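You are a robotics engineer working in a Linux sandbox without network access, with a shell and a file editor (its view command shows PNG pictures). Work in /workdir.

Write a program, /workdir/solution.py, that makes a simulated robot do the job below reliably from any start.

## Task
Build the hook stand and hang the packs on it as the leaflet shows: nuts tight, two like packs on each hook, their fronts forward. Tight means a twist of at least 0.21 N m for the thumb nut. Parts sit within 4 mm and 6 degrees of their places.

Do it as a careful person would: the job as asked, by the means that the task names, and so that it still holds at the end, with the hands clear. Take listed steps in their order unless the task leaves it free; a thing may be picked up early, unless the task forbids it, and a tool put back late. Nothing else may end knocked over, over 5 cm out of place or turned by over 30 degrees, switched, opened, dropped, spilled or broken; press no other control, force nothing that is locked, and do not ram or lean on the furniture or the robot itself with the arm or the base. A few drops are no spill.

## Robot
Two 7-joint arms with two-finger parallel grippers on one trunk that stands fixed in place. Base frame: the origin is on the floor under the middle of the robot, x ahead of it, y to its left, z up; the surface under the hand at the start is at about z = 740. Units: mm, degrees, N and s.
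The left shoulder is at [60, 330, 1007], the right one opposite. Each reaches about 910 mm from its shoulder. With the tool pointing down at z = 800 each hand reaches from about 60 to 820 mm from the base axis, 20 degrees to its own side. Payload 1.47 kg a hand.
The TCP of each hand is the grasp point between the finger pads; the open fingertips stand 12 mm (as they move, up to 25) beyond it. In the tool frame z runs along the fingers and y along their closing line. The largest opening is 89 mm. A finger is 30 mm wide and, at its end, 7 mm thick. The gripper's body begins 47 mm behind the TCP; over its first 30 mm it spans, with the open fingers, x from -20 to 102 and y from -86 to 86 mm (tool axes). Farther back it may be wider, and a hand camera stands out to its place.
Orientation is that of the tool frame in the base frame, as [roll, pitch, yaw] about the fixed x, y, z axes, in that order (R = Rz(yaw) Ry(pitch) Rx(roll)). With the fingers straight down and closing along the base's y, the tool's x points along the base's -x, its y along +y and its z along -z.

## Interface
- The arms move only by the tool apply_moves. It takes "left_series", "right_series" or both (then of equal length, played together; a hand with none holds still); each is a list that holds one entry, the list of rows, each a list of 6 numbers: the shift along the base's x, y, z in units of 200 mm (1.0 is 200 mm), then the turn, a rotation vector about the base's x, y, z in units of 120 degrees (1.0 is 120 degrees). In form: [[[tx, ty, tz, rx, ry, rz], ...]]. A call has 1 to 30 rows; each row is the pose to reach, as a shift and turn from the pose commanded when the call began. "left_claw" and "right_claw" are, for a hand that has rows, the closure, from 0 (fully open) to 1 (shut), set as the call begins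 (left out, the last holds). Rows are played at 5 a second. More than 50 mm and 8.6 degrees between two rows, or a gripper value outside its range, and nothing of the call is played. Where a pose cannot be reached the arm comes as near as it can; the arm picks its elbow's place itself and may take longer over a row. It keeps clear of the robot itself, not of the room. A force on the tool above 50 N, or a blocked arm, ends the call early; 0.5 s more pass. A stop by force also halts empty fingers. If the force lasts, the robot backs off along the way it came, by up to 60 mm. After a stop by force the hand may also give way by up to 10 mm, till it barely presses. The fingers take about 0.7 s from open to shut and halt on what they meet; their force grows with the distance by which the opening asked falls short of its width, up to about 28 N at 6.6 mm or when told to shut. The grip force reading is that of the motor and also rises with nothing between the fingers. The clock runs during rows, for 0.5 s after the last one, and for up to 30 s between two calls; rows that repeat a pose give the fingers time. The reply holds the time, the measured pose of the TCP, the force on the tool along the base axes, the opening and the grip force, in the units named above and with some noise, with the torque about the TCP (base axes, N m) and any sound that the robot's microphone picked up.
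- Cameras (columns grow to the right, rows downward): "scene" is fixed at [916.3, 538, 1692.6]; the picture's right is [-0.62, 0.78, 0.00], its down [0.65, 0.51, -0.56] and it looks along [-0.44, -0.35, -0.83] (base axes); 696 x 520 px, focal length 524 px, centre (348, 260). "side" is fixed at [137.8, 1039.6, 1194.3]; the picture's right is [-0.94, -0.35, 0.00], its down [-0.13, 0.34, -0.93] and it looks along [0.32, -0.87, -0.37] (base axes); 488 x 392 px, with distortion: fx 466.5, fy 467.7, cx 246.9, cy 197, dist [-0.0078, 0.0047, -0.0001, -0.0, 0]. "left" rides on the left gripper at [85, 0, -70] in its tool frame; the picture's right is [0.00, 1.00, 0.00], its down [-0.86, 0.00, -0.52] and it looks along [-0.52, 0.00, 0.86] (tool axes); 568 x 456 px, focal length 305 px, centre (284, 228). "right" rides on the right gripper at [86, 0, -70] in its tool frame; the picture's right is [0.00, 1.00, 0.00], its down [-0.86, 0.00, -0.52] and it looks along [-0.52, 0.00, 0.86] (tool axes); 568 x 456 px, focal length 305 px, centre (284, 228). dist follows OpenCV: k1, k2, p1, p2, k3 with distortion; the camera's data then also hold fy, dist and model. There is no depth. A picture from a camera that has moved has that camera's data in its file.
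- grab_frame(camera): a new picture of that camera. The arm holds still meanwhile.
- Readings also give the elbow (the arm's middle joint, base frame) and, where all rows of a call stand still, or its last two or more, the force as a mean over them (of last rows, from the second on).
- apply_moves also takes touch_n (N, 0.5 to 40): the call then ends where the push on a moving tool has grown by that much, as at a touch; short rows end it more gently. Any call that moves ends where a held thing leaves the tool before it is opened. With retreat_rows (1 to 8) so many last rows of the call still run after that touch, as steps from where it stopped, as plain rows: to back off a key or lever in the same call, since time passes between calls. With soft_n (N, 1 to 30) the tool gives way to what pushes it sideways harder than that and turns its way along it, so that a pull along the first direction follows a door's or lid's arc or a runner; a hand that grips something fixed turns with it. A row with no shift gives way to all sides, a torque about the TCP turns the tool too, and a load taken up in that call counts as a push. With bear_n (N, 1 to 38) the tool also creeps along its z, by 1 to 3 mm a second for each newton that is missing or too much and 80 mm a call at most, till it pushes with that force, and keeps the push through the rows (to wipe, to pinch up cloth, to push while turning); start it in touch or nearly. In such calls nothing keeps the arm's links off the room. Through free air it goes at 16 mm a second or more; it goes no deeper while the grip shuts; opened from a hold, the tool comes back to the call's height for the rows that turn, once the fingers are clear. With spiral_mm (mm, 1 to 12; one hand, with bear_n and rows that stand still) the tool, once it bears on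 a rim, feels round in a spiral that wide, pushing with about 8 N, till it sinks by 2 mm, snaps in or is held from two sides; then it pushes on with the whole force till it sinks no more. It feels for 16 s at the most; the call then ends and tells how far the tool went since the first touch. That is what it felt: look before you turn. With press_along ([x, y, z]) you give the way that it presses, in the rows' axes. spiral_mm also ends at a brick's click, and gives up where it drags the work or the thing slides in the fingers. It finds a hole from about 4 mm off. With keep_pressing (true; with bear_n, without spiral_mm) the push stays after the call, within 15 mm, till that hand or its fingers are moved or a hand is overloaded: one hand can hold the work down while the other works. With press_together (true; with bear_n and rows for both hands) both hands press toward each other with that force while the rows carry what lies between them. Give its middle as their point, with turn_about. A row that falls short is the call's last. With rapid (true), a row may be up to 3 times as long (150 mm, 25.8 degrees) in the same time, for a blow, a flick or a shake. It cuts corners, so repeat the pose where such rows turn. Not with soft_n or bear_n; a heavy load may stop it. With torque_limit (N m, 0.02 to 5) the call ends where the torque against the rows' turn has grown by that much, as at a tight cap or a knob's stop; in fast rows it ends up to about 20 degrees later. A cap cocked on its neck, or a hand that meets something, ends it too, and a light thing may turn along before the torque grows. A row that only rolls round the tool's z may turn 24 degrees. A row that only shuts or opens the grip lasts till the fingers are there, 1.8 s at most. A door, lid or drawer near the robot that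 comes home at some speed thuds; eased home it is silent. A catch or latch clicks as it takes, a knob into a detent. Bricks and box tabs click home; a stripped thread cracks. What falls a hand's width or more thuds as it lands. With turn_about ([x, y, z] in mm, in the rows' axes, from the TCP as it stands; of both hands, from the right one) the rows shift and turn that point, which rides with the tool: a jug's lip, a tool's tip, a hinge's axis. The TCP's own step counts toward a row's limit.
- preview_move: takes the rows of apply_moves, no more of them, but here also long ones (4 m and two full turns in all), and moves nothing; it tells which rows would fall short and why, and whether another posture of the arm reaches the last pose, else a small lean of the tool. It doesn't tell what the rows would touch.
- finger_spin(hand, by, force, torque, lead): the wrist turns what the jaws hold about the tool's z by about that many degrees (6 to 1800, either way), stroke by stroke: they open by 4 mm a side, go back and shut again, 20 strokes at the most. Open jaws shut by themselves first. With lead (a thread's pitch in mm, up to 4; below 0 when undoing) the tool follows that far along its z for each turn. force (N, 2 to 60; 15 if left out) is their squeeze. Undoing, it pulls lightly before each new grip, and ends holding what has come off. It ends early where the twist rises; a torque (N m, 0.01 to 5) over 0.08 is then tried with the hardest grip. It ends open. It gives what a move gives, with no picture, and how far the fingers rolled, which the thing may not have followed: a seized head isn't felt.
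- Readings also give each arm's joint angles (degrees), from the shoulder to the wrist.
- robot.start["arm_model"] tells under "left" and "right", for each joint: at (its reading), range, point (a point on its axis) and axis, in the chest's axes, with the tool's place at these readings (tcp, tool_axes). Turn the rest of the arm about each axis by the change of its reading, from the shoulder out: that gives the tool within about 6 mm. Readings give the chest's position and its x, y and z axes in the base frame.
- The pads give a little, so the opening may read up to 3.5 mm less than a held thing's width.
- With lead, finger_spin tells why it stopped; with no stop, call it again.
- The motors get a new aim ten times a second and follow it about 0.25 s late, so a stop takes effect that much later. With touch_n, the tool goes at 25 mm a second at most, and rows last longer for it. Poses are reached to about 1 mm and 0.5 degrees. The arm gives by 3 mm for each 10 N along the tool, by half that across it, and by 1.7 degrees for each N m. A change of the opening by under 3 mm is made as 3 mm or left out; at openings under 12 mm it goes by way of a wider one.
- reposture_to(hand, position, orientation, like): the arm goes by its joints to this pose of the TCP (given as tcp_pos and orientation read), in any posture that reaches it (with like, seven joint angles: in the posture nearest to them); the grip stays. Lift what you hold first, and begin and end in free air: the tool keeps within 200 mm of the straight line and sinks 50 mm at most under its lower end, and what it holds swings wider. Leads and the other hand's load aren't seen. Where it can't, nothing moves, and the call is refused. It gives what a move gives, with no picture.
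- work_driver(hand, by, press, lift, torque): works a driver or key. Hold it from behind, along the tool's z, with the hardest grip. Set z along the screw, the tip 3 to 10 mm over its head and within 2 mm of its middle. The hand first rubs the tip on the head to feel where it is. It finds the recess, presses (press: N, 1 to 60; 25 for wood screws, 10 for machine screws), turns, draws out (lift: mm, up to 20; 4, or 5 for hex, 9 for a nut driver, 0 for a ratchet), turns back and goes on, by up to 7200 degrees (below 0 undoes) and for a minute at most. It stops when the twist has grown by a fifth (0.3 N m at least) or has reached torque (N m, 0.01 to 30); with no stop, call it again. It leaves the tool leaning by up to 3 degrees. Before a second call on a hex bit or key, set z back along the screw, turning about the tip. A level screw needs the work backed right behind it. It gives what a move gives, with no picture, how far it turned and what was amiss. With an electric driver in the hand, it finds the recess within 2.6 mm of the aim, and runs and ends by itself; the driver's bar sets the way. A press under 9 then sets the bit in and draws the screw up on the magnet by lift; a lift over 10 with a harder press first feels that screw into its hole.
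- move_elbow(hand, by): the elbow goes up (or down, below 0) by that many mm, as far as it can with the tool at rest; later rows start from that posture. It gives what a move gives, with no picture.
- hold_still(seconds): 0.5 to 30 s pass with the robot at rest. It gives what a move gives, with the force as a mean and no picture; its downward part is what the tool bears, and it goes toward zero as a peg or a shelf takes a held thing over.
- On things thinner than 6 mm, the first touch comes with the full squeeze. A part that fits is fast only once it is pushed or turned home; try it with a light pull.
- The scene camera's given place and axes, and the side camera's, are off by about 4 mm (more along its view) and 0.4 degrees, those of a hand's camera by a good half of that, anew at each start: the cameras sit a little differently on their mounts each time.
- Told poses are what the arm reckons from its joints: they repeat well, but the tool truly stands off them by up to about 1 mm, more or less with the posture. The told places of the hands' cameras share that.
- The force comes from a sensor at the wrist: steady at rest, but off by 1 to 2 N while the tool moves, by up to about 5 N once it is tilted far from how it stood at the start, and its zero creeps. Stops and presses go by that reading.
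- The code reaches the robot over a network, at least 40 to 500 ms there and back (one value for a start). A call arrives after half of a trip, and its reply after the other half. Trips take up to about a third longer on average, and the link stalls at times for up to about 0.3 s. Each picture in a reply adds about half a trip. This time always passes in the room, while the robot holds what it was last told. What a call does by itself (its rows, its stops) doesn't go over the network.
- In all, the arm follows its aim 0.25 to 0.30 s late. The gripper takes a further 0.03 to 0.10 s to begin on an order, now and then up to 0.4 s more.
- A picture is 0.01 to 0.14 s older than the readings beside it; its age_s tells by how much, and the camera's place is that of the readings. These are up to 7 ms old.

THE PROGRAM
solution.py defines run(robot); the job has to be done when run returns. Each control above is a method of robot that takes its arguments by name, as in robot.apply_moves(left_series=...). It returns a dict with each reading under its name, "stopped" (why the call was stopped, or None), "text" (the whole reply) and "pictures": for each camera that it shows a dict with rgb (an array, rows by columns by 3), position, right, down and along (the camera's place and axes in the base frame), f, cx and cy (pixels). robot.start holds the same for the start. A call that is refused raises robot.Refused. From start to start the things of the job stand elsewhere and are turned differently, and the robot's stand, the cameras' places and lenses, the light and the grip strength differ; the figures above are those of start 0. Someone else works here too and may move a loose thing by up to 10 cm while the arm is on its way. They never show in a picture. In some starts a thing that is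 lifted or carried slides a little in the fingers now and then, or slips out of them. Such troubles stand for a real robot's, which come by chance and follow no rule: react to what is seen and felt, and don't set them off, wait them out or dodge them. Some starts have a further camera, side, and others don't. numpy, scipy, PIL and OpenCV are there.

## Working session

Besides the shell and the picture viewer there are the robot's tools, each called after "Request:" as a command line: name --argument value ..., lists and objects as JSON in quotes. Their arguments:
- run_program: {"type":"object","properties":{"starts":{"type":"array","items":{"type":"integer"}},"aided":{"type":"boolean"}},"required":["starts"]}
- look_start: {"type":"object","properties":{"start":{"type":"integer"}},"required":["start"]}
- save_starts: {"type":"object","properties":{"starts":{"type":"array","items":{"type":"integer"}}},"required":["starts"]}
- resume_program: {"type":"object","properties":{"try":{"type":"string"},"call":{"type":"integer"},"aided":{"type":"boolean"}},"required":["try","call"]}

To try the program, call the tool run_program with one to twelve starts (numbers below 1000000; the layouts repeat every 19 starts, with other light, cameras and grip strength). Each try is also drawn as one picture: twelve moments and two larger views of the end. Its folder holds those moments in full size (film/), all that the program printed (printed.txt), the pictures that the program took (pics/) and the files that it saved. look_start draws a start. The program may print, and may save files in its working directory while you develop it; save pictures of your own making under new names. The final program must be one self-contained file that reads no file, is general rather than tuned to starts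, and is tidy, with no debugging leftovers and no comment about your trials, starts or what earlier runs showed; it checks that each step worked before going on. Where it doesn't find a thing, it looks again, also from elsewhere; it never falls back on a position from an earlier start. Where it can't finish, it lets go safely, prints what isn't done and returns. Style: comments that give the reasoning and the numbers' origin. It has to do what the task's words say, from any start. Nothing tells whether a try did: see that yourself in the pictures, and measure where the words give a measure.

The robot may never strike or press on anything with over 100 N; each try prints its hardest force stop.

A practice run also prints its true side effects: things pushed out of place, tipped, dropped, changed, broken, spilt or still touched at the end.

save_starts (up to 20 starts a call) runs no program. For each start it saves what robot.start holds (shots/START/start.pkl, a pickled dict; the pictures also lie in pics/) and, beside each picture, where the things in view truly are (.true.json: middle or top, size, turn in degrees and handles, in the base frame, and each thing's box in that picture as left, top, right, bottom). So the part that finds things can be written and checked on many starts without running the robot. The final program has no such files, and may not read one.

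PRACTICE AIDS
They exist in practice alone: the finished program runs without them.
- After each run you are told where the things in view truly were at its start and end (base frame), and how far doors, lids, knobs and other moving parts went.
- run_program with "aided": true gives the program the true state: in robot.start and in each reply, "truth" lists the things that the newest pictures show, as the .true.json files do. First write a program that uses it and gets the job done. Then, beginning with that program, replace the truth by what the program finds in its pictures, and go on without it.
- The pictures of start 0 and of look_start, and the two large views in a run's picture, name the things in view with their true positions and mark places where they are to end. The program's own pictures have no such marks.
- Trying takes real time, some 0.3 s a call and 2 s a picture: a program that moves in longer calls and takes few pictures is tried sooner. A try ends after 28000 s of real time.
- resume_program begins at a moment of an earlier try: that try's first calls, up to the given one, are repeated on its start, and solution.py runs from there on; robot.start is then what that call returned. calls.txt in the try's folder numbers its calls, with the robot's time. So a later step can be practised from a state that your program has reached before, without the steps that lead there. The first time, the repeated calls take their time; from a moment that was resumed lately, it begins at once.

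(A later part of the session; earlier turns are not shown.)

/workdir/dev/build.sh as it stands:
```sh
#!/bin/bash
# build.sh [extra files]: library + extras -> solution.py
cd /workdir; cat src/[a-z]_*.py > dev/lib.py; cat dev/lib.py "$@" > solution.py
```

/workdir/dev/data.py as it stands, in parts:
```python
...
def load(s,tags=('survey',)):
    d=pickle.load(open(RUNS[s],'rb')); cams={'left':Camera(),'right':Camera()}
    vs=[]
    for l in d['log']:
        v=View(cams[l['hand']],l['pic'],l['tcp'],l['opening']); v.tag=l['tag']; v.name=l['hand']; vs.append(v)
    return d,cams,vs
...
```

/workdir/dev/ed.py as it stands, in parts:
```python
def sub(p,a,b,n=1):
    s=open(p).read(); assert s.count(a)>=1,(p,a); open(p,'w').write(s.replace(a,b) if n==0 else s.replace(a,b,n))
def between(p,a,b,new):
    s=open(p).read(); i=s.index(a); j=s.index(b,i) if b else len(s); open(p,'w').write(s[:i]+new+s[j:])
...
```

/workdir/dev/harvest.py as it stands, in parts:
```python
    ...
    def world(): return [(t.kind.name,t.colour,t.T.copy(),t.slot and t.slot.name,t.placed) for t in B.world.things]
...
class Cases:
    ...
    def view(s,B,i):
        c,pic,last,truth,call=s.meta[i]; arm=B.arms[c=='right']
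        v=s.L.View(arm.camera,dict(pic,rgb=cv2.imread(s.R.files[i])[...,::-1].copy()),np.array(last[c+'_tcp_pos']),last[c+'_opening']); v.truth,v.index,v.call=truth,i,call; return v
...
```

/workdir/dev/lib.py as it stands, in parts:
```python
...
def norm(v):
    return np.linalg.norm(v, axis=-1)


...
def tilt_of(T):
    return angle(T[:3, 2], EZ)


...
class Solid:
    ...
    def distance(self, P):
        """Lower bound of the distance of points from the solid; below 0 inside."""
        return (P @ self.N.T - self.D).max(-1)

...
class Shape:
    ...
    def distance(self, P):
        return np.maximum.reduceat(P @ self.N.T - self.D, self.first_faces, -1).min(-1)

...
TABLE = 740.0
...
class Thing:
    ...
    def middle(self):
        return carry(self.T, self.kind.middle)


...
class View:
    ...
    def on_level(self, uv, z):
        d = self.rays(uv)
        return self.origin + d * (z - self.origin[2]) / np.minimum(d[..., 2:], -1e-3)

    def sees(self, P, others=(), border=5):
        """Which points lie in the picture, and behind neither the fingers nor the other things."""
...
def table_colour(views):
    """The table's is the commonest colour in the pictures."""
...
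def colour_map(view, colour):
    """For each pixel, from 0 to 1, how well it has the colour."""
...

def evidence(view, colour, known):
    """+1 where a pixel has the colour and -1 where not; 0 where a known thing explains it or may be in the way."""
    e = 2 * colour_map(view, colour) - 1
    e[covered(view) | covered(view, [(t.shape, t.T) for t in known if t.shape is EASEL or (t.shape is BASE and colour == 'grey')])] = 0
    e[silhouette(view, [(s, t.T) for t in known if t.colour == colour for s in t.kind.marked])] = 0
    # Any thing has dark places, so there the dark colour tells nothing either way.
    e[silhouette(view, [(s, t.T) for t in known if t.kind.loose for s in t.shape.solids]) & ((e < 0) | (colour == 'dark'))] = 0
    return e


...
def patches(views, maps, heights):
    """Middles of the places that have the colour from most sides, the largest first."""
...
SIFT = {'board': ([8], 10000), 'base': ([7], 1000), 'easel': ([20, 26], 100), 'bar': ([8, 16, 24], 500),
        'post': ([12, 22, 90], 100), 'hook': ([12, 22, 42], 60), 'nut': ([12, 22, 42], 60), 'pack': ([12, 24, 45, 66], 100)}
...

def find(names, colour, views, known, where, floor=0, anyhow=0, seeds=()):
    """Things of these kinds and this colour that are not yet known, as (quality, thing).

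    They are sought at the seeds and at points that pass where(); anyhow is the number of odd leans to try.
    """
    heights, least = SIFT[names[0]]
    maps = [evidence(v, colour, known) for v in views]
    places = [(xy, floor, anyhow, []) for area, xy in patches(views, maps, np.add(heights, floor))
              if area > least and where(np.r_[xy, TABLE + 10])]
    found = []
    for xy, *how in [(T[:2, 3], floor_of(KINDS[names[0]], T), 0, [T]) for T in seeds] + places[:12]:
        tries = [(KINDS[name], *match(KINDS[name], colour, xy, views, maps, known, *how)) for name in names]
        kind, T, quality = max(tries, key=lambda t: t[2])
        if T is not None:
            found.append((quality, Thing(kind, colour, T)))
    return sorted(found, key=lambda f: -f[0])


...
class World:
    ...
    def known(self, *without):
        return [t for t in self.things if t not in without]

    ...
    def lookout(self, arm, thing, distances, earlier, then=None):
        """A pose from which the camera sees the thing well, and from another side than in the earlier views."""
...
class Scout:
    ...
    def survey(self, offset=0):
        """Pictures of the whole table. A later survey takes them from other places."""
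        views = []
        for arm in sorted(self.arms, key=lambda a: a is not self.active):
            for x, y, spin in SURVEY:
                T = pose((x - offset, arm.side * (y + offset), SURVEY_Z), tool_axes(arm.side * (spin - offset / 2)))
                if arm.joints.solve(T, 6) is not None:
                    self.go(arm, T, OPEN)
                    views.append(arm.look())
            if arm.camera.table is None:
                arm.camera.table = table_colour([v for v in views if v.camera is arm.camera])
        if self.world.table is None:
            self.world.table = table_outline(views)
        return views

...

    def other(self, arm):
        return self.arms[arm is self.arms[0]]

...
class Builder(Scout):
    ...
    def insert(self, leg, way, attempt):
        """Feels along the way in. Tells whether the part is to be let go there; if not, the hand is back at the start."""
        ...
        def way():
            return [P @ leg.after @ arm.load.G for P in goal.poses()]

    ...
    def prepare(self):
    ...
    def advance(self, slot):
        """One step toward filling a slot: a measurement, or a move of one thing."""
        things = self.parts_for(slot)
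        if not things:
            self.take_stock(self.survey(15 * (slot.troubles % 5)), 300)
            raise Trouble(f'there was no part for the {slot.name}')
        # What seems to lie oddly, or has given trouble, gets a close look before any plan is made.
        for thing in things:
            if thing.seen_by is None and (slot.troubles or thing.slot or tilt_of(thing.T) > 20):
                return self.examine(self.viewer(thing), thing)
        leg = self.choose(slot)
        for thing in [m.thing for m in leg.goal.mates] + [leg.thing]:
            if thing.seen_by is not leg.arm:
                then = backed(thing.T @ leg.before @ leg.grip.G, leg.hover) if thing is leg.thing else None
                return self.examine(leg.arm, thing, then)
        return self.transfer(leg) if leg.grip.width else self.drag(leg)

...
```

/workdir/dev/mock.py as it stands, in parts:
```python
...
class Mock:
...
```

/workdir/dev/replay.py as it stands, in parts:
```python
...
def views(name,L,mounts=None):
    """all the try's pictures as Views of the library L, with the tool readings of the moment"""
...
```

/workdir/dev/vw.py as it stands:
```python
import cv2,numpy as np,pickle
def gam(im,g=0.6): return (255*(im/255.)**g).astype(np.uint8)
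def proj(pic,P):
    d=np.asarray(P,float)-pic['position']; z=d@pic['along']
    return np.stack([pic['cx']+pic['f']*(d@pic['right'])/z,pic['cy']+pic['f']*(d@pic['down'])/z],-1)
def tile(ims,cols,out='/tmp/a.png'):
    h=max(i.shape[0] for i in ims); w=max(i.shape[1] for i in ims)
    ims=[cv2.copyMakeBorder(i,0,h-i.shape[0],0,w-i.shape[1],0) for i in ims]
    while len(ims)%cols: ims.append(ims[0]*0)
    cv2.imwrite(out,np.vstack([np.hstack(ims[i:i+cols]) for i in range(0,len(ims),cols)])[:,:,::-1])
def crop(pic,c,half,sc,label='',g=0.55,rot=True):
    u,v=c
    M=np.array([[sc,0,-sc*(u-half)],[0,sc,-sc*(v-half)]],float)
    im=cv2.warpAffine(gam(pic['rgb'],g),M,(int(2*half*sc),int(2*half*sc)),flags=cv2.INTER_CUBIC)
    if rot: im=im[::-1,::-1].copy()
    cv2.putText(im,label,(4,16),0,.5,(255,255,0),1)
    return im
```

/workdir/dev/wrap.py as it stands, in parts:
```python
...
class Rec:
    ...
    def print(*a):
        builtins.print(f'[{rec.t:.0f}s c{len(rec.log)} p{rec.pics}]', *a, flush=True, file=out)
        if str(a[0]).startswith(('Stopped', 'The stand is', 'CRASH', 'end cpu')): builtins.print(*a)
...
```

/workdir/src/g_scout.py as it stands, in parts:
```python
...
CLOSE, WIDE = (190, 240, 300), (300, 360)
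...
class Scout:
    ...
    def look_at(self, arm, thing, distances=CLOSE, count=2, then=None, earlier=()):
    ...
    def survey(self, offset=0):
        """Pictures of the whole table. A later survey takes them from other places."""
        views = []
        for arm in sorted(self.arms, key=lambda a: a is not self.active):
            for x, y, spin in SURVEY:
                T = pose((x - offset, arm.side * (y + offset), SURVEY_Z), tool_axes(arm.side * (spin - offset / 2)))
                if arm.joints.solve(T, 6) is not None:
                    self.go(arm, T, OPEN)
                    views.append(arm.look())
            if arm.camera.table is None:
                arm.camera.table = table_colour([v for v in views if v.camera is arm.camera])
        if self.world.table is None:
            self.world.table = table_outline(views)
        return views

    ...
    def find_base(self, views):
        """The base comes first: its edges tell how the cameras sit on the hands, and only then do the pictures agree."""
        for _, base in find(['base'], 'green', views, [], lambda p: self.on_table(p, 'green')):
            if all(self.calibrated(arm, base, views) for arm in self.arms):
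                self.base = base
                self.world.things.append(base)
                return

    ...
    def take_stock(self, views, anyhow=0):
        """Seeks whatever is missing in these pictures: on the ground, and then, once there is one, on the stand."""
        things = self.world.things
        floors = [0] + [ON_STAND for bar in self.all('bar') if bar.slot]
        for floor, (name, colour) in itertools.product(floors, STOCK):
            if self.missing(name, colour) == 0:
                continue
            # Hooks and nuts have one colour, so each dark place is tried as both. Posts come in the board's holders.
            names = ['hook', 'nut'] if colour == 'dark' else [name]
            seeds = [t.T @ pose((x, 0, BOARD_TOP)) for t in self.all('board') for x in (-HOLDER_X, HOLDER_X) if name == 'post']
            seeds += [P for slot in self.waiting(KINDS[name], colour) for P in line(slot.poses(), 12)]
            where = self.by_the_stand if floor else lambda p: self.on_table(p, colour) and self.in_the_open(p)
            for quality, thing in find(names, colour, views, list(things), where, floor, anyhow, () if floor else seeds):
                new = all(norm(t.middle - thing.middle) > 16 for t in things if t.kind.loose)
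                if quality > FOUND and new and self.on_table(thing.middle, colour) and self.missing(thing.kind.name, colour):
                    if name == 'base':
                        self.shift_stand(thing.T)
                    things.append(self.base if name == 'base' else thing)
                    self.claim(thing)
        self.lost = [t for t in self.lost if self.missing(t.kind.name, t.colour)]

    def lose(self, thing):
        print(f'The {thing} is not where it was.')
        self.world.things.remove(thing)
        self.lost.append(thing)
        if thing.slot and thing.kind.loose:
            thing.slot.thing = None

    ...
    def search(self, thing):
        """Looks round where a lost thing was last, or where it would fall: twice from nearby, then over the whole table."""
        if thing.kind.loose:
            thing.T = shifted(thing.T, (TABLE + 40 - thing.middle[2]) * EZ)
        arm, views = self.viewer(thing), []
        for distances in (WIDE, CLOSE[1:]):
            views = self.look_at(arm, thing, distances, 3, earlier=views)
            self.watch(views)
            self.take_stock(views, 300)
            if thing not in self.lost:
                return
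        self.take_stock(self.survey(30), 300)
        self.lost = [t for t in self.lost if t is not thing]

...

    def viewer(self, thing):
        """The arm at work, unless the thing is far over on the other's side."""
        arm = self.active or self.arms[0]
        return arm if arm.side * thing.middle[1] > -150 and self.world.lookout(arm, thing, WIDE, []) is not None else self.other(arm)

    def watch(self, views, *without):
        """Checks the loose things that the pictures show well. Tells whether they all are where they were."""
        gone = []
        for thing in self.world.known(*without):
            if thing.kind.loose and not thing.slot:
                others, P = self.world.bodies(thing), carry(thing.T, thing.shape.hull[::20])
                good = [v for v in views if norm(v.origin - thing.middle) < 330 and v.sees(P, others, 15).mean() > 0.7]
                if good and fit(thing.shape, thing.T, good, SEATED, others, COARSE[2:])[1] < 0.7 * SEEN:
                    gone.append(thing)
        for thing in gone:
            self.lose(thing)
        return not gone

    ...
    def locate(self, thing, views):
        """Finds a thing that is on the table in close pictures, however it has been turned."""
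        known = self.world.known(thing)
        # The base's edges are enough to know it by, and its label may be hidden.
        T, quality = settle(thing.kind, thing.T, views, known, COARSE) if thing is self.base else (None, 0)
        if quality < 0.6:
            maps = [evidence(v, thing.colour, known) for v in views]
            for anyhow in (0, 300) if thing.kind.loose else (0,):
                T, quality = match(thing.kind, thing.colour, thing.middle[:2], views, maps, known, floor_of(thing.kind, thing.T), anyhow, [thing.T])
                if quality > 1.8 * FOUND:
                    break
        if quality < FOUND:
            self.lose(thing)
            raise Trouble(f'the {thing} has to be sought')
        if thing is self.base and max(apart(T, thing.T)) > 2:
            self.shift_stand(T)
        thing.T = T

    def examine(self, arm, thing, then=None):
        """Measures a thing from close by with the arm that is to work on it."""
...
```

```bash
cd /workdir && cat /tmp/m9.txt | head -8; cat > /tmp/t.py <<'E'
import sys,pickle; sys.path.insert(0,'/workdir/dev')
from lib import *
np.set_printoptions(suppress=True,linewidth=200,precision=1)
d=pickle.load(open('/tmp/mock_end_9_0.15_2.pkl','rb'))
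for n,c,T,s in d['known']: print(n,c,T[:3,3],T[2,:3],s)
for n,c,T in d['true']:
    if c=='yellow': print('true',n,c,T[:3,3],T[2,:3])
w=pickle.load(open('/workdir/dev/world9.pkl','rb')); print(w['table'])
E
python /tmp/t.py
```

```text
   ## moved nut
The nut is not where it was.
[215s cpu 103] left post -> left post cost 1.8 tilts 0 0
[261s cpu 107] left post -> right post cost 0.0 tilts 0 0
   ## moved bar
The bar is not where it was.
Setback: the bar has to be sought.
[311s cpu 125] left bar -> crossbar cost 2.0 tilts 0 0
base green [ 584.7 -105.7  740. ] [0. 0. 1.] base
board wood [655.  263.5 740. ] [ 0. -0.  1.] None
easel green [805.  -53.2 740. ] [ 0. -0.  1.] None
pack pink [ 523.  -186.5  792.6] [0. 0. 1.] back pink pack
pack pink [ 488.  -426.7  740. ] [-0.  0.  1.] None
pack yellow [ 524.2 -486.   740. ] [-0.  0.  1.] None
pack blue [ 490.1 -361.8  740. ] [0. 0. 1.] None
pack blue [ 359.9 -490.8  740. ] [-0. -0.  1.] None
pack purple [ 793.9 -364.5  740. ] [ 0. -0.  1.] None
pack purple [ 739.9 -540.4  740. ] [-0. -0.  1.] None
nut dark [ 482.7 -219.6  894.2] [-0.  0.  1.] left nut
hook dark [585.1   3.1 875.1] [ 0. -0.  1.] hook 4
hook dark [ 501.4 -176.4  875.4] [0.  0.1 1. ] hook 1
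hook dark [557.6 -56.9 875. ] [ 0. -0.  1.] hook 3
post grey [ 482.8 -219.7  746.8] [-0. -0.  1.] left post
post grey [604.8  45.7 746.8] [ 0. -0.  1.] right post
pack yellow [ 936.  -659.1  770.1] [-0.1 -0.7  0.7] None
nut dark [604.7  45.7 894.2] [-0.  0.  1.] right nut
bar green [543.9 -86.9 874.5] [ 0. -0.  1.] crossbar
hook dark [ 530.  -116.9  875. ] [ 0. -0.  1.] hook 2
true pack yellow [ 524.2 -486.   740. ] [-0.  0.  1.]
true pack yellow [ 521.7 -593.5  740. ] [0. 0. 1.]
[[ 333.  508.]
 [ 333. -689.]
 [1029. -689.]
 [1029.  508.]]
```

```bash
cd /workdir && cat > /tmp/t.py <<'E'
import sys,pickle; sys.path.insert(0,'/workdir/dev')
sys.argv=['x']
from mock import *
import lib
np.set_printoptions(suppress=True,linewidth=200,precision=1)
m=Mock(9,.15,2)
f=lib.find
def find(names,colour,views,known,where,floor=0,anyhow=0,seeds=()):
    r=f(names,colour,views,known,where,floor,anyhow,seeds)
    print(names,colour,len(views),anyhow,[(round(q,2),t.middle.round().tolist(),round(tilt_of(t.T))) for q,t in r])
    if colour=='yellow':
        maps=[evidence(v,colour,known) for v in views]
        print([(round(a),xy.round()) for a,xy in patches(views,maps,SIFT['pack'][0])])
        P=np.array([(522,-594,z) for z in (760,790,820)])
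        print([int(v.sees(P,[(t.shape,t.T) for t in m.W.things if norm(t.middle[:2]-P[0,:2])>10]).sum()) for v in views])
        cv2.imwrite('/tmp/a.png',np.vstack([np.hstack([cv2.resize(v.rgb[...,::-1],None,fx=.5,fy=.5) for v in (views+views)[i:i+5]]) for i in range(0,20,5)]))
    return r
lib.find=find
B=Builder(m); B.prepare()
E
python /tmp/t.py
```

```text
   ## moved nut
['base'] green 20 0 [(np.float64(0.73), [630.0, -127.0, 747.0], 0), (np.float64(0.03), [415.0, -132.0, 747.0], 0)]
['board'] wood 20 0 [(np.float64(0.6), [540.0, 224.0, 758.0], 0), (np.float64(0.05), [427.0, 196.0, 758.0], 0)]
['bar'] green 20 0 [(np.float64(0.5), [409.0, -82.0, 750.0], 0)]
['easel'] green 20 0 [(np.float64(0.45), [823.0, -154.0, 763.0], 0)]
['pack'] pink 20 0 [(np.float64(0.74), [589.0, -374.0, 789.0], 0), (np.float64(0.73), [488.0, -427.0, 789.0], 0)]
['pack'] yellow 20 0 [(np.float64(0.75), [524.0, -486.0, 789.0], 0), (np.float64(0.14), [1040.0, -446.0, 766.0], 90), (np.float64(0.13), [1039.0, 319.0, 766.0], 90), (np.float64(0.02), [366.0, 49.0, 829.0], 12)]
[(493484, array([413.,  83.])), (33212, array([1026.,  340.])), (19569, array([1025., -419.])), (869, array([ 523., -490.])), (3, array([922., 473.])), (3, array([952., 205.])), (1, array([948., 214.]))]
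[0, 0, 0, 0, 0, 0, 0, 0, 0, 0, 0, 0, 2, 3, 3, 3, 0, 0, 0, 0]
['pack'] blue 20 0 [(np.float64(0.8), [490.0, -362.0, 789.0], 0), (np.float64(0.73), [360.0, -491.0, 789.0], 0)]
['pack'] purple 20 0 [(np.float64(0.74), [794.0, -364.0, 789.0], 0), (np.float64(0.72), [740.0, -540.0, 789.0], 0)]
['hook', 'nut'] dark 20 0 [(np.float64(0.69), [493.0, 208.0, 757.0], 0), (np.float64(0.64), [480.0, 326.0, 764.0], 0), (np.float64(0.64), [411.0, 300.0, 764.0], 0), (np.float64(0.63), [498.0, 103.0, 756.0], 0), (np.float64(0.6), [752.0, 233.0, 756.0], 0), (np.float64(0.24), [621.0, 350.0, 753.0], 90)]
['post'] grey 20 0 [(np.float64(0.56), [655.0, 299.0, 812.0], 0), (np.float64(0.53), [655.0, 229.0, 812.0], 0), (np.float64(0.3), [655.0, 228.0, 836.0], 0), (np.float64(0.23), [655.0, 299.0, 827.0], 0), (np.float64(0.09), [692.0, 234.0, 804.0], 0)]
['pack'] yellow 18 300 [(np.float64(0.27), [936.0, -694.0, 804.0], 46), (np.float64(0.18), [1009.0, 450.0, 822.0], 41), (np.float64(0.13), [991.0, -434.0, 801.0], 67), (np.float64(0.06), [355.0, 64.0, 812.0], 131)]
[(486103, array([401., 109.])), (11797, array([ 964., -698.])), (863, array([964., 439.])), (331, array([ 963., -446.])), (54, array([ 983., -463.])), (25, array([1019., -320.])), (18, array([359., 401.])), (13, array([1021.,  321.])), (8, array([1004., -317.])), (6, array([ 371., -523.])), (5, array([1005.,  318.])), (4, array([952., 205.])), (3, array([ 948., -286.])), (3, array([980., 495.])), (3, array([ 919., -285.])), (3, array([987., 195.])), (3, array([ 957., -396.])), (3, array([ 985., -300.])), (2, array([954., 289.])), (2, array([989., 176.])), (2, array([940., 302.])), (2, array([822., 475.])), (2, array([963., 241.])), (2, array([ 777., -629.])), (2, array([966., 196.])), (2, array([ 960., -299.])), (2, array([917., 226.])),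 (1, array([990., 304.])), (1, array([939., 286.])), (1, array([960., 256.])), (1, array([ 903., -272.])), (1, array([966., 304.])), (1, array([897., 220.])), (1, array([969., 208.])), (1, array([ 978., -425.])), (1, array([1011.,  310.])), (1, array([984., 210.])), (1, array([957., 271.]))]
[0, 3, 3, 2, 3, 0, 0, 0, 0, 0, 0, 0, 0, 0, 0, 0, 0, 0]
```

```bash
cd /workdir && cat dev/replay.py | head -60; cat dev/harvest.py | head -50; ls dev; ls runs/018_start29 runs/018_start29/pics | head -30
```

```text
"""replay a recorded try offline: B,R=replay('012_start3',call) stops before that call and returns the Builder; own=True uses the try's own code"""
import os; os.environ['OMP_NUM_THREADS']=os.environ['OPENBLAS_NUM_THREADS']='1'
import sys,pickle,glob,types,json; sys.path.insert(0,'/workdir/dev')
import numpy as np, cv2
from vw import gam,tile
class Halt(BaseException): pass
class Refused(Exception): pass
class Replay:
    Refused=Refused
    def __init__(s,name,until=10**9):
        s.dir=f'/workdir/runs/{name}'; d=pickle.load(open(s.dir+'/rec.pkl','rb')); s.start,s.log=d['start'],d['log']; s.i=0; s.until=until; s.p=0; s.warned=False
        s.files=sorted((f for f in glob.glob(s.dir+'/pics/*.png') if not os.path.basename(f).startswith('000')),key=lambda f:int(os.path.basename(f).split('_')[0]))
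    def __getattr__(s,name):
        def f(**k):
            if s.i>=min(s.until,len(s.log)): raise Halt
            n,a,r=s.log[s.i]; s.i+=1
            if n!=name: print('diverged at',s.i,n,name); raise Halt
            if isinstance(r,str): raise Refused(r)
            r=dict(r); r['pictures']={c:dict(p) for c,p in r['pictures'].items()}
            for c,p in r['pictures'].items(): p['rgb']=cv2.imread(s.files[s.p])[...,::-1].copy(); s.p+=1
            return r
        return f
def module(name):
    src=open(f'/workdir/runs/{name}/solution.py').read().split('# ==== development wrapper')[0]
    m=types.ModuleType('old'); exec(compile(src,f'/workdir/runs/{name}/solution.py','exec'),m.__dict__); return m
def replay(name,until,m=None):
    m=m or module(name); R=Replay(name,until); B=m.Builder(R); B.views=[]
    look=m.Arm.look
    def keep(self): v=look(self); B.views.append(v); return v
    m.Arm.look=keep
    try: B.prepare(); B.build()
    except Halt: pass
    except m.Trouble as t: print('Trouble',t)
    m.Arm.look=look
    return B,m
def views(name,L,mounts=None):
    """all the try's pictures as Views of the library L, with the tool readings of the moment"""
    R=Replay(name); cams={n:L.Camera() for n in ('left','right')}; last=R.start; vs=[]; p=0
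    for i,(n,a,r) in enumerate(R.log):
        if isinstance(r,str): continue
        if 'left_tcp_pos' in r: last=r
        for c,pic in r['pictures'].items():
            pic=dict(pic,rgb=cv2.imread(R.files[p])[...,::-1].copy()); p+=1
            v=L.View(cams[c],pic,np.array(last[c+'_tcp_pos']),last[c+'_opening']); v.name,v.call,v.truth=c,i+1,r.get('truth'); vs.append(v)
    return vs,cams,R
"""replays tries with their own code and keeps the cases of each perception step, for offline tests -> dev/cases/NAME.pkl"""
import sys; sys.path.insert(0,'/workdir/dev')
from replay import *
os.makedirs('/workdir/dev/cases',exist_ok=True)
def harvest(name):
    m=module(name); m.print=lambda *a:None; m.PATIENCE=5; R=Replay(name); B=m.Builder(R); cases=[]
    look=m.Arm.look
    def keep(self): v=look(self); v.index=R.p-1; return v
    m.Arm.look=keep
    def world(): return [(t.kind.name,t.colour,t.T.copy(),t.slot and t.slot.name,t.placed) for t in B.world.things]
    def note(what,**k): cases.append(dict(what=what,call=R.i,world=world(),mounts={a.name:a.camera.mount.copy() for a in B.arms},**k)); return cases[-1]
    def idx(t): return B.world.things.index(t) if t in B.world.things else None
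    cg,ju,lo,ch,re,ts,tr=B.check_grip,B.judge,B.locate,B.choose,B.remeasure,B.take_stock,B.transfer
    def check_grip(arm,view):
        c=note('grip',view=view.index,G=arm.load.G.copy(),thing=idx(arm.load.thing),arm=arm.name); ok=cg(arm,view); c['G1']=arm.load.G.copy(); return ok
    def judge(slot,views,**k):
        t=slot.thing; c=note('judge',views=[v.index for v in views],thing=idx(t),slot=slot.name); r=ju(slot,views,**k); c['T']=t.T.copy(); c['want']=slot.poses()[-1]; return r
    def locate(t,views): c=note('locate',views=[v.index for v in views],thing=idx(t)); lo(t,views); c['T']=t.T.copy()
    def remeasure(t,views): c=note('remeasure',views=[v.index for v in views],thing=idx(t)); c['ok']=re(t,views); c['T']=t.T.copy(); return c['ok']
    def take_stock(views,*a): note('stock',views=[v.index for v in views]); ts(views,*a)
    fails=[]
    def choose(slot):
        c=note('choose',slot=slot.name)
        if fails.count(slot.name)>=2: raise Halt
        try: return ch(slot)
        except m.Trouble: c['failed']=True; fails.append(slot.name); raise
    def transfer(leg): note('leg',thing=idx(leg.thing),G=leg.grip.G,width=leg.grip.width,before=leg.before,after=leg.after,goal=leg.goal.poses(),arm=leg.arm.name); tr(leg)
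    B.check_grip,B.judge,B.locate,B.choose,B.remeasure,B.take_stock,B.transfer=check_grip,judge,locate,choose,remeasure,take_stock,transfer
    try: B.prepare(); B.build()
    except (Halt,m.Trouble): pass
    pickle.dump(dict(cases=cases,tables={a.name:a.camera.table for a in B.arms},table=B.world.table.V[:4,:2]),open(f'/workdir/dev/cases/{name}.pkl','wb')); print(name,len(cases),R.i,len(R.log),flush=True)
class Cases:
    def __init__(s,name,L):
        s.name,s.L=name,L; d=pickle.load(open(f'/workdir/dev/cases/{name}.pkl','rb')); s.cases,s.tables,s.table=d['cases'],d['tables'],d['table']
        s.R=R=Replay(name); s.meta=[]; last=R.start
        for i,(n,a,r) in enumerate(R.log):
            if isinstance(r,str): continue
            if 'left_tcp_pos' in r: last=r
            for c,pic in r['pictures'].items(): s.meta.append((c,pic,last,r.get('truth'),i+1))
    def of(s,what): return [c for c in s.cases if c['what']==what]
    def builder(s,c):
        L=s.L
        class S: start=s.R.start
        B=L.Builder(S); B.world.table=L.Solid(s.table,-1e4,1e4)
        for a in B.arms: a.camera.mount,a.camera.table=c['mounts'][a.name],s.tables[a.name]; a.aim=a.T=a.parking; a.q=a.joints.solve(a.T)
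        B.world.things=[L.Thing(L.KINDS[n],col,T) for n,col,T,*_ in c['world']]; B.active=B.arms[0]
        if B.all('base'):
            B.base=B.all('base')[0]; B.slots=L.leaflet_steps(B.base)
            for t,(*_,sl,pl) in zip(B.world.things,c['world']):
                for x in B.slots:
build.sh
cal0.pkl
cal0b.pkl
calls.py
cases
data.py
ed.py
endtruth.py
exp1.pkl
exp2.pkl
explib.py
film.py
fitlib.py
harvest.py
lg.sh
lib.py
m1.py
m2.py
m3.py
mkworlds.py
mock.py
mount0.pkl
mount1.pkl
mount12.pkl
mount13.pkl
mount14.pkl
mount16.pkl
mount17.pkl
mount18.pkl
mount2.pkl
mount3.pkl
mount4.pkl
mount6.pkl
mount8.pkl
mount9.pkl
noway_018_start25.pkl
noway_018_start4.pkl
packtrace.py
replay.py
routes.pkl
sheet.py
t_12.py
t_drop.py
t_find.py
t_grip.py
t_noway.py
t_plan.py
t_rest.py
t_room.py
t_route.py
t_stock.py
v010.pkl
vw.py
world0.pkl
world1.pkl
world12.pkl
world13.pkl
world14.pkl
world16.pkl
world17.pkl
world18.pkl
world2.pkl
world3.pkl
world4.pkl
world6.pkl
world8.pkl
world9.pkl
wrap.py
wrap_drag.py
x1.py
x2.py
x3.py
x4.py
x5.py
x6.py
x_prev.py
xcommon.py
runs/018_start29:
calls.txt
film
film.png
log.txt
pics
printed.txt
rec.pkl
solution.py

runs/018_start29/pics:
000_left.json
000_left.png
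000_right.json
000_right.png
000_scene.json
000_scene.png
000_side.json
000_side.png
007_left.json
007_left.png
010_left.json
010_left.png
012_left.json
012_left.png
015_left.json
015_left.png
017_left.json
017_left.png
020_left.json
```

```bash
cd /workdir && cat dev/t_stock.py; cat > /tmp/t.py <<'E'
import sys,pickle; sys.path.insert(0,'/workdir/dev')
from replay import *
import lib as L
rows=[]
for name in ['018_start29','018_start4','018_start55','018_start22']:
    vs,cams,R=views(name,L); vs=vs[:20]
    for c in cams.values(): c.table=L.table_colour([v for v in vs if v.camera is c])
    row=[]
    for v in (vs[3],vs[13]):
        row+= [gam(v.rgb)[...,::-1] if 0 else v.rgb[...,::-1], np.uint8(255*np.dstack([L.colour_map(v,k) for k in ('dark','wood','yellow')]))]
    rows.append(np.hstack(row))
cv2.imwrite('/tmp/a.png',cv2.resize(np.vstack(rows),None,fx=.6,fy=.6,interpolation=cv2.INTER_AREA))
E
python /tmp/t.py
```

```text
"""first survey of recorded tries (or old survey sets by number) -> what is found, against the truth"""
import sys,time; sys.path.insert(0,'/workdir/dev')
from replay import *
import lib as L
from lib import *
import data
NAMES={'base':'base','post':'post','crossbar':'bar','saddle':'hook','pack':'pack'}
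def stock(name):
    if name.isdigit():
        d,cams,vs=data.load(int(name)); vs=[v for v in vs if v.tag=='survey']; start,truth=d['start'],d['truth']
    else:
        vs,cams,R=views(name,L); vs=vs[:20]; start=R.start; truth=start.get('truth',[])
    class S: pass
    S.start=start; B=Builder(S)
    for a in B.arms: a.camera=cams[a.name]; a.camera.table=table_colour([v for v in vs if v.name==a.name])
    B.world.table=table_outline(vs); B.find_base(vs)
    return B,vs,truth,start
if __name__=='__main__':
  for name in sys.argv[1:]:
    t0=time.process_time(); B,vs,truth,start=stock(name)
    if not B.base: print(name,'NO BASE'); continue
    Q={}; f0=L.find
    def f(names,*a):
        r=f0(names,*a); Q.update({t:q for q,t in r}); return r
    L.find=f; B.take_stock(vs); L.find=f0
    err=[]
    for t in truth:
        k=next(v for a,v in NAMES.items() if a in t['name']); c=np.array(t['centre'])
        e=min([norm(carry(x.T,x.shape.middle)-c) for x in B.all(k)]+[999])
        if e>3.5: err.append((k,round(e,1)))
    low=sorted((round(q,2),str(t)) for t,q in Q.items() if t in B.world.things)[:3]; rej=sorted(((round(q,2),str(t)) for t,q in Q.items() if t not in B.world.things),reverse=True)[:3]
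    print(name,'missing',[k for k in STOCK if B.missing(*k)],'err',err,'low',low,'rej',rej,'nuts',[(*t.middle.round().astype(int).tolist(),round(tilt_of(t.T))) for t in B.all('nut')],f'{time.process_time()-t0:.0f}s'.replace('np.float64',''),flush=True)
    if name.isdigit(): pickle.dump(dict(start=start,table=B.world.table.V[:4,:2],things=[(t.kind.name,t.colour,t.T) for t in B.world.things]),open(f'/workdir/dev/world{name}.pkl','wb'))
```

View /tmp/a.png

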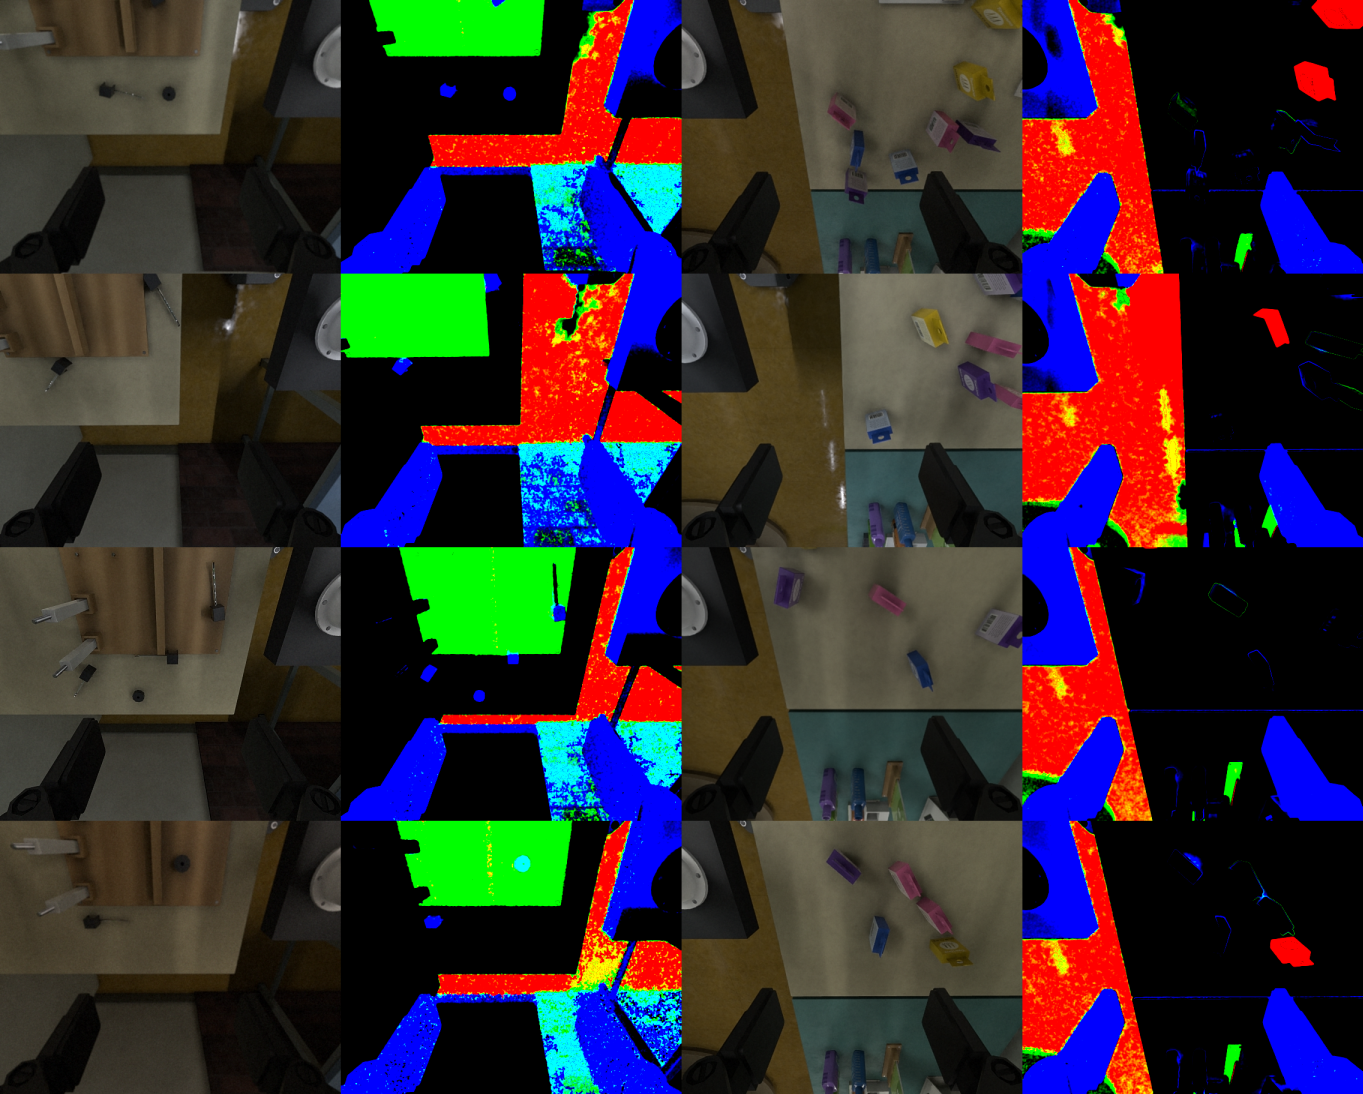

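```bash
cd /workdir && cat dev/ed.py; python - <<'E'
import sys; sys.path.insert(0,'dev'); from ed import *
sub(D,'''def evidence(view, colour, known):
    """+1 where a pixel has the colour and -1 where not; 0 where a known thing explains it or may be in the way."""
    e = 2 * colour_map(view, colour) - 1
''','''def evidence(view, colour, known, table=None):
    """+1 where a pixel has the colour and -1 where not; 0 where a known thing explains it or may be in the way."""
    e = 2 * colour_map(view, colour) - 1
    if table and colour in ('yellow', 'dark'):
        # The floor is yellowish and the room is dark, so these colours only count against the table's top.
        past = table.distance(view.on_level(np.moveaxis(np.indices(view.size), 0, -1).transpose(1, 0, 2), TABLE)) > -4
        e[past & (e > 0)] = 0
''')
sub(D,"def find(names, colour, views, known, where, floor=0, anyhow=0, seeds=()):","def find(names, colour, views, world, where, floor=0, anyhow=0, seeds=()):")
sub(D,'''    heights, least = SIFT[names[0]]
    maps = [evidence(v, colour, known) for v in views]
''','''    (heights, least), known = SIFT[names[0]], world.known()
    maps = [evidence(v, colour, known, world.table) for v in views]
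''')
sub(G,"find(['base'], 'green', views, [], lambda","find(['base'], 'green', views, self.world, lambda")
sub(G,"find(names, colour, views, list(things), where,","find(names, colour, views, self.world, where,")
sub(G,"maps = [evidence(v, thing.colour, known) for v in views]","maps = [evidence(v, thing.colour, known, self.world.table) for v in views]")
sub(G,'''        arm, views = self.viewer(thing), []
        for distances in (WIDE, CLOSE[1:]):
            views = self.look_at(arm, thing, distances, 3, earlier=views)
''','''        views = []
        for distances in (WIDE, CLOSE[1:]):
            arm = self.viewer(thing, distances)
            if arm is None:
                break
            views = self.look_at(arm, thing, distances, 3, earlier=views)
''')
between(G,"    def viewer(self, thing):","    def watch(",'''    def viewer(self, thing, distances=CLOSE):
        """An arm that can look at the thing, or None: the one at work, unless the thing is far over on the other's side."""
        arms = sorted(self.arms, key=lambda arm: (arm.side * thing.middle[1] < -150, arm is not self.active))
        return next((arm for arm in arms if self.world.lookout(arm, thing, distances, []) is not None), None)

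''')
sub(H,'''                return self.examine(self.viewer(thing), thing)
''','''                arm = self.viewer(thing)
                return self.examine(arm, thing) if arm else self.lose(thing)
''')
E
grep -n "self.other(" src/*.py; sed -n '/def viewer/,/def watch/p' src/g_scout.py
```

```text
def sub(p,a,b,n=1):
    s=open(p).read(); assert s.count(a)>=1,(p,a); open(p,'w').write(s.replace(a,b) if n==0 else s.replace(a,b,n))
def between(p,a,b,new):
    s=open(p).read(); i=s.index(a); j=s.index(b,i) if b else len(s); open(p,'w').write(s[:i]+new+s[j:])
A,B,C,D,E,F,G,H=['/workdir/src/'+n+'.py' for n in 'a_geom b_parts c_fit d_find e_arm f_plan g_scout h_build'.split()]
src/h_build.py:269:        for arm in (self.active, self.other(self.active)):
    def viewer(self, thing, distances=CLOSE):
        """An arm that can look at the thing, or None: the one at work, unless the thing is far over on the other's side."""
        arms = sorted(self.arms, key=lambda arm: (arm.side * thing.middle[1] < -150, arm is not self.active))
        return next((arm for arm in arms if self.world.lookout(arm, thing, distances, []) is not None), None)

    def watch(self, views, *without):
```

```bash
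cd /workdir && python - <<'E'
import sys; sys.path.insert(0,'dev'); from ed import *
sub(D,'''        past = table.distance(view.on_level(np.moveaxis(np.indices(view.size), 0, -1).transpose(1, 0, 2), TABLE)) > -4
        e[past & (e > 0)] = 0
''','''        rows, columns = np.nonzero(e > 0)
        e[rows, columns] *= table.distance(view.on_level(np.c_[columns, rows], TABLE)) < -4
''')
between(G,"    def other(self, arm):","    def viewer(","")
sub(H,"for arm in (self.active, self.other(self.active)):","for arm in sorted(self.arms, key=lambda a: a is not self.active):")
E
bash dev/build.sh dev/wrap.py; (python dev/t_stock.py 018_start29 018_start4 018_start55 018_start22 018_start11 018_start15 018_start25 018_start26 018_start32 018_start40 018_start54 018_start56 2>&1 | cut -c1-330 > /tmp/ts.txt &) ; timeout 570 python dev/mock.py 9 0.15 2 > /tmp/m9.txt 2>&1; tail -22 /tmp/m9.txt; cat /tmp/ts.txt; tail -22 /tmp/m0.txt
```

```text
The pink pack is not where it was.
[1612s cpu 360] right pink pack -> spot cost 18.3 tilts 38 52
[1650s cpu 365] right pink pack -> front pink pack cost 4.5 tilts 8 9
The front pink pack sits 2.6 mm and 0.0 degrees off its place.
[1711s cpu 375] right yellow pack -> front yellow pack cost 6.9 tilts 0 1
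Setback: the yellow pack does not go in.
[1812s cpu 386] right yellow pack -> front yellow pack cost 13.3 tilts 7 6
The front yellow pack sits 4.8 mm and 0.3 degrees off its place.
The front yellow pack sits 4.9 mm and 0.3 degrees off its place.
[1901s cpu 397] right yellow pack -> front yellow pack cost 10.3 tilts 1 1
The front yellow pack sits 4.0 mm and 0.1 degrees off its place.
The front yellow pack sits 4.1 mm and 0.2 degrees off its place.
[1933s cpu 403] right yellow pack -> front yellow pack cost 9.7 tilts 1 1
The front yellow pack sits 4.1 mm and 0.1 degrees off its place.
The front yellow pack sits 4.2 mm and 0.0 degrees off its place.
[1970s cpu 410] right yellow pack -> front yellow pack cost 9.7 tilts 1 1
The front yellow pack sits 4.1 mm and 0.1 degrees off its place.
The front yellow pack sits 4.2 mm and 0.0 degrees off its place.
[2008s cpu 417] right yellow pack -> front yellow pack cost 9.7 tilts 1 1
The front yellow pack sits 4.1 mm and 0.1 degrees off its place.
[2042s cpu 424] right blue pack -> front blue pack cost 7.3 tilts 8 9
The front blue pack sits 2.7 mm and 0.1 degrees off its place.
The front pink pack sits 3.2 mm and 0.1 degrees off its place.
The front pink pack sits 3.3 mm and 0.1 degrees off its place.
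[1428s cpu 286] right pink pack -> front pink pack cost 2.1 tilts 1 1
The front pink pack sits 3.1 mm and 0.1 degrees off its place.
[1466s cpu 293] right yellow pack -> front yellow pack cost 2.6 tilts 0 1
The front yellow pack sits 3.5 mm and 0.1 degrees off its place.
The front yellow pack sits 3.4 mm and 0.0 degrees off its place.
[1523s cpu 300] right yellow pack -> front yellow pack cost 5.3 tilts 1 1
The front yellow pack sits 2.9 mm and 0.0 degrees off its place.
[1560s cpu 306] right blue pack -> front blue pack cost 2.8 tilts 0 1
The front blue pack sits 3.4 mm and 0.0 degrees off its place.
The front blue pack sits 3.3 mm and 0.0 degrees off its place.
[1620s cpu 313] right blue pack -> front blue pack cost 5.0 tilts 1 1
The front blue pack sits 2.8 mm and 0.1 degrees off its place.
[1656s cpu 319] right purple pack -> front purple pack cost 3.2 tilts 0 1
The front purple pack sits 3.2 mm and 0.1 degrees off its place.
The front purple pack sits 3.7 mm and 0.2 degrees off its place.
[1710s cpu 326] right purple pack -> front purple pack cost 5.5 tilts 1 1
The front purple pack sits 3.1 mm and 0.0 degrees off its place.
The front purple pack sits 2.9 mm and 0.1 degrees off its place.
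The stand is built and all packs hang on it.
layout ['0', '0.15', '1'] sim 1773 pics 233 calls 739 cpu 334 hits 0 filled 17
```

```bash
cd /workdir && sleep 200; cat /tmp/ts.txt | sed 's/np.float64//g'; ps aux | grep python | head; head -30 /tmp/m9.txt
```

```text
018_start29 missing [] err [] low [((0.35), 'post'), ((0.42), 'post'), ((0.47), 'hook')] rej [((0.14), 'post'), ((0.1), 'post'), ((0.06), 'post')] nuts [(404, 404, 749, 0), (579, 167, 757, 0)] 63s
018_start4 missing [] err [] low [((0.41), 'nut'), ((0.43), 'post'), ((0.43), 'post')] rej [((0.13), 'post'), ((0.12), 'nut'), ((0.03), 'post')] nuts [(435, 104, 749, 0), (802, 294, 749, 0)] 61s
018_start55 missing [] err [] low [((0.4), 'post'), ((0.45), 'post'), ((0.5), 'bar')] rej [((0.14), 'nut'), ((0.13), 'post')] nuts [(480, 540, 748, 2), (645, 177, 749, 0)] 56s
018_start22 missing [] err [] low [((0.37), 'hook'), ((0.37), 'post'), ((0.37), 'post')] rej [((0.16), 'post'), ((0.16), 'nut'), ((0.12), 'nut')] nuts [(539, 231, 757, 0), (375, 304, 757, 0)] 56s
018_start11 missing [] err [] low [((0.38), 'post'), ((0.39), 'post'), ((0.41), 'easel')] rej [((0.06), 'nut'), ((0.03), 'post')] nuts [(466, 372, 757, 0), (593, -103, 750, 1)] 60s
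018_start15 missing [] err [] low [((0.36), 'post'), ((0.37), 'post'), ((0.43), 'hook')] rej [((0.09), 'post')] nuts [(368, 424, 749, 0), (508, 173, 757, 0)] 59s
018_start25 missing [] err [] low [((0.33), 'post'), ((0.38), 'post'), ((0.46), 'hook')] rej [((0.08), 'hook'), ((0.04), 'post')] nuts [(277, -55, 749, 0), (468, 129, 757, 0)] 58s
018_start26 missing [] err [] low [((0.29), 'hook'), ((0.38), 'post'), ((0.42), 'post')] rej [((0.29), 'nut'), ((0.27), 'post'), ((0.2), 'nut')] nuts [(667, 107, 750, 4), (565, 254, 757, 0)] 63s
018_start32 missing [] err [] low [((0.36), 'post'), ((0.38), 'post'), ((0.49), 'blue pack')] rej [((0.18), 'nut'), ((0.08), 'purple pack'), ((0.02), 'post')] nuts [(382, 146, 749, 0), (530, 196, 754, 90)] 62s
018_start40 missing [] err [] low [((0.39), 'post'), ((0.41), 'hook'), ((0.48), 'post')] rej [((0.13), 'hook'), ((0.12), 'nut'), ((0.1), 'post')] nuts [(386, 69, 749, 0), (768, 271, 749, 0)] 66s
018_start54 missing [] err [] low [((0.38), 'post'), ((0.41), 'post'), ((0.5), 'hook')] rej [((0.38), 'post'), ((0.18), 'nut'), ((0.12), 'nut')] nuts [(456, 487, 749, 0), (423, 161, 749, 0)] 63s
018_start56 missing [] err [] low [((0.42), 'post'), ((0.44), 'post'), ((0.48), 'pink pack')] rej [((0.3), 'post'), ((0.13), 'nut'), ((0.11), 'nut')] nuts [(734, 253, 749, 0), (330, 123, 749, 0)] 45s
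agent     7207  0.0  0.0   4320  2644 ?        S    21:46   0:00 grep python
   ## moved nut
The nut is not where it was.
[133s cpu 86] left post -> left post cost 1.8 tilts 0 0
[180s cpu 90] left post -> right post cost 0.0 tilts 0 0
   ## slip post [655. 199. 812.] up [0. 0. 1.]
Setback: the post slipped out of the fingers.
The post is not where it was.
[206s cpu 104] left post -> right post cost 0.5 tilts 0 0
   ## hand hits left -1.3 [669. 222. 906.]
[244s cpu 108] left bar -> crossbar cost 2.1 tilts 0 0
[301s cpu 115] right nut -> left nut cost 3.4 tilts 0 0
[478s cpu 118] left nut -> spot cost 29.8 tilts 30 60
   ## released from a height nut [3.2 0.3]
[520s cpu 122] left nut -> right nut cost 1.0 tilts 0 0
   ## slip nut [697. 158. 754.] up [1. 0. 0.]
Setback: the nut slipped out of the fingers.
The nut is not where it was.
[553s cpu 135] left nut -> spot cost 5.7 tilts 0 0
   ## slip nut [711. 150. 754.] up [1. 0. 0.]
Setback: the nut slipped out of the fingers.
The nut is not where it was.
[620s cpu 158] left nut -> spot cost 4.5 tilts 0 0
[651s cpu 162] left nut -> spot cost 26.3 tilts 37 53
   ## released from a height nut [3.1 0.2]
[683s cpu 166] left nut -> right nut cost 2.2 tilts 0 0
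[874s cpu 174] left hook -> hook 1 cost 3.0 tilts 0 0
[916s cpu 179] left hook -> hook 2 cost 3.1 tilts 0 0
[960s cpu 185] left hook -> hook 3 cost 3.1 tilts 0 0
   ## moved hook
Setback: the hook or a neighbour has moved.
```

Request:
run_program --starts '[57,58,81,65,66,69,71,11,55,22,26,25]' --aided true

```text
start 57: the simulator could not run this start; take another

start 58: the simulator could not run this start; take another

start 81: the simulator could not run this start; take another

start 65: the simulator could not run this start; take another

start 66: the simulator could not run this start; take another

start 69: the simulator could not run this start; take another

start 71: the simulator could not run this start; take another

start 11: the simulator could not run this start; take another

start 55: the simulator could not run this start; take another

start 22: the simulator could not run this start; take another

start 26: the simulator could not run this start; take another

start 25: the simulator could not run this start; take another
```

```bash
cd /workdir; ls -la solution.py; python -c "import solution; print('imports')"; ls runs | tail -15; df -h /workdir /tmp; du -sh runs; free -m
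```

```text
-rw-r--r-- 1 agent agent 123480 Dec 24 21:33 solution.py
imports
018_start55
018_start56
019_start25
020_start11
020_start22
020_start25
020_start26
020_start55
020_start57
020_start58
020_start65
020_start66
020_start69
020_start71
020_start81
Filesystem      Size  Used Avail Use% Mounted on
/dev/vda        252G  4.8G   77G   6% /
/dev/vda        252G  4.8G   77G   6% /
3.0G	runs
               total        used        free      shared  buff/cache   available
Mem:            3984         397        3507          13         310        3587
Swap:              0           0           0
```

```bash
cd /workdir && for d in runs/020_*; do echo $d $(ls $d) $(ls $d/pics 2>/dev/null | wc -l); done; ls -la --time-style=full-iso runs/020_start11 runs/020_start57; tail -3 runs/020_start11/log.txt runs/020_start57/log.txt
```

```text
runs/020_start11 log.txt pics printed.txt solution.py 48
runs/020_start22 log.txt pics printed.txt solution.py 56
runs/020_start25 log.txt pics printed.txt solution.py 48
runs/020_start26 log.txt pics printed.txt solution.py 52
runs/020_start55 log.txt pics printed.txt solution.py 48
runs/020_start57 log.txt pics printed.txt solution.py 48
runs/020_start58 log.txt pics printed.txt solution.py 48
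runs/020_start65 log.txt pics printed.txt solution.py 48
runs/020_start66 log.txt pics printed.txt solution.py 48
runs/020_start69 log.txt pics printed.txt solution.py 52
runs/020_start71 log.txt pics printed.txt solution.py 48
runs/020_start81 log.txt pics printed.txt solution.py 48
runs/020_start11:
total 140
drwxr-xr-x  4 agent agent   4096 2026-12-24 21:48:58.013561483 +0000 .
drwxr-xr-x 91 agent agent   4096 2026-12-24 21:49:34.017559866 +0000 ..
drwxr-xr-x  2 agent agent   4096 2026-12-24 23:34:31.249277064 +0000 .link
-rw-r--r--  1 agent agent      0 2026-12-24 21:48:58.013561483 +0000 log.txt
drwxr-xr-x  2 agent agent   4096 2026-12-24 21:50:41.367871742 +0000 pics
-rw-r--r--  1 agent agent      0 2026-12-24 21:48:56.109561568 +0000 printed.txt
-rw-r--r--  1 agent agent 123480 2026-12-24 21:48:55.573121915 +0000 solution.py

runs/020_start57:
total 140
drwxr-xr-x  4 agent agent   4096 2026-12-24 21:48:23.237563044 +0000 .
drwxr-xr-x 91 agent agent   4096 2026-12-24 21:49:34.017559866 +0000 ..
drwxr-xr-x  2 agent agent   4096 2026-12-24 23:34:23.401277416 +0000 .link
-rw-r--r--  1 agent agent      0 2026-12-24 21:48:23.237563044 +0000 log.txt
drwxr-xr-x  2 agent agent   4096 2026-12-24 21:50:24.719448146 +0000 pics
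-rw-r--r--  1 agent agent      0 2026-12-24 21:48:20.578802467 +0000 printed.txt
-rw-r--r--  1 agent agent 123480 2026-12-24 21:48:20.045338584 +0000 solution.pytail: option used in invalid context -- 3
```

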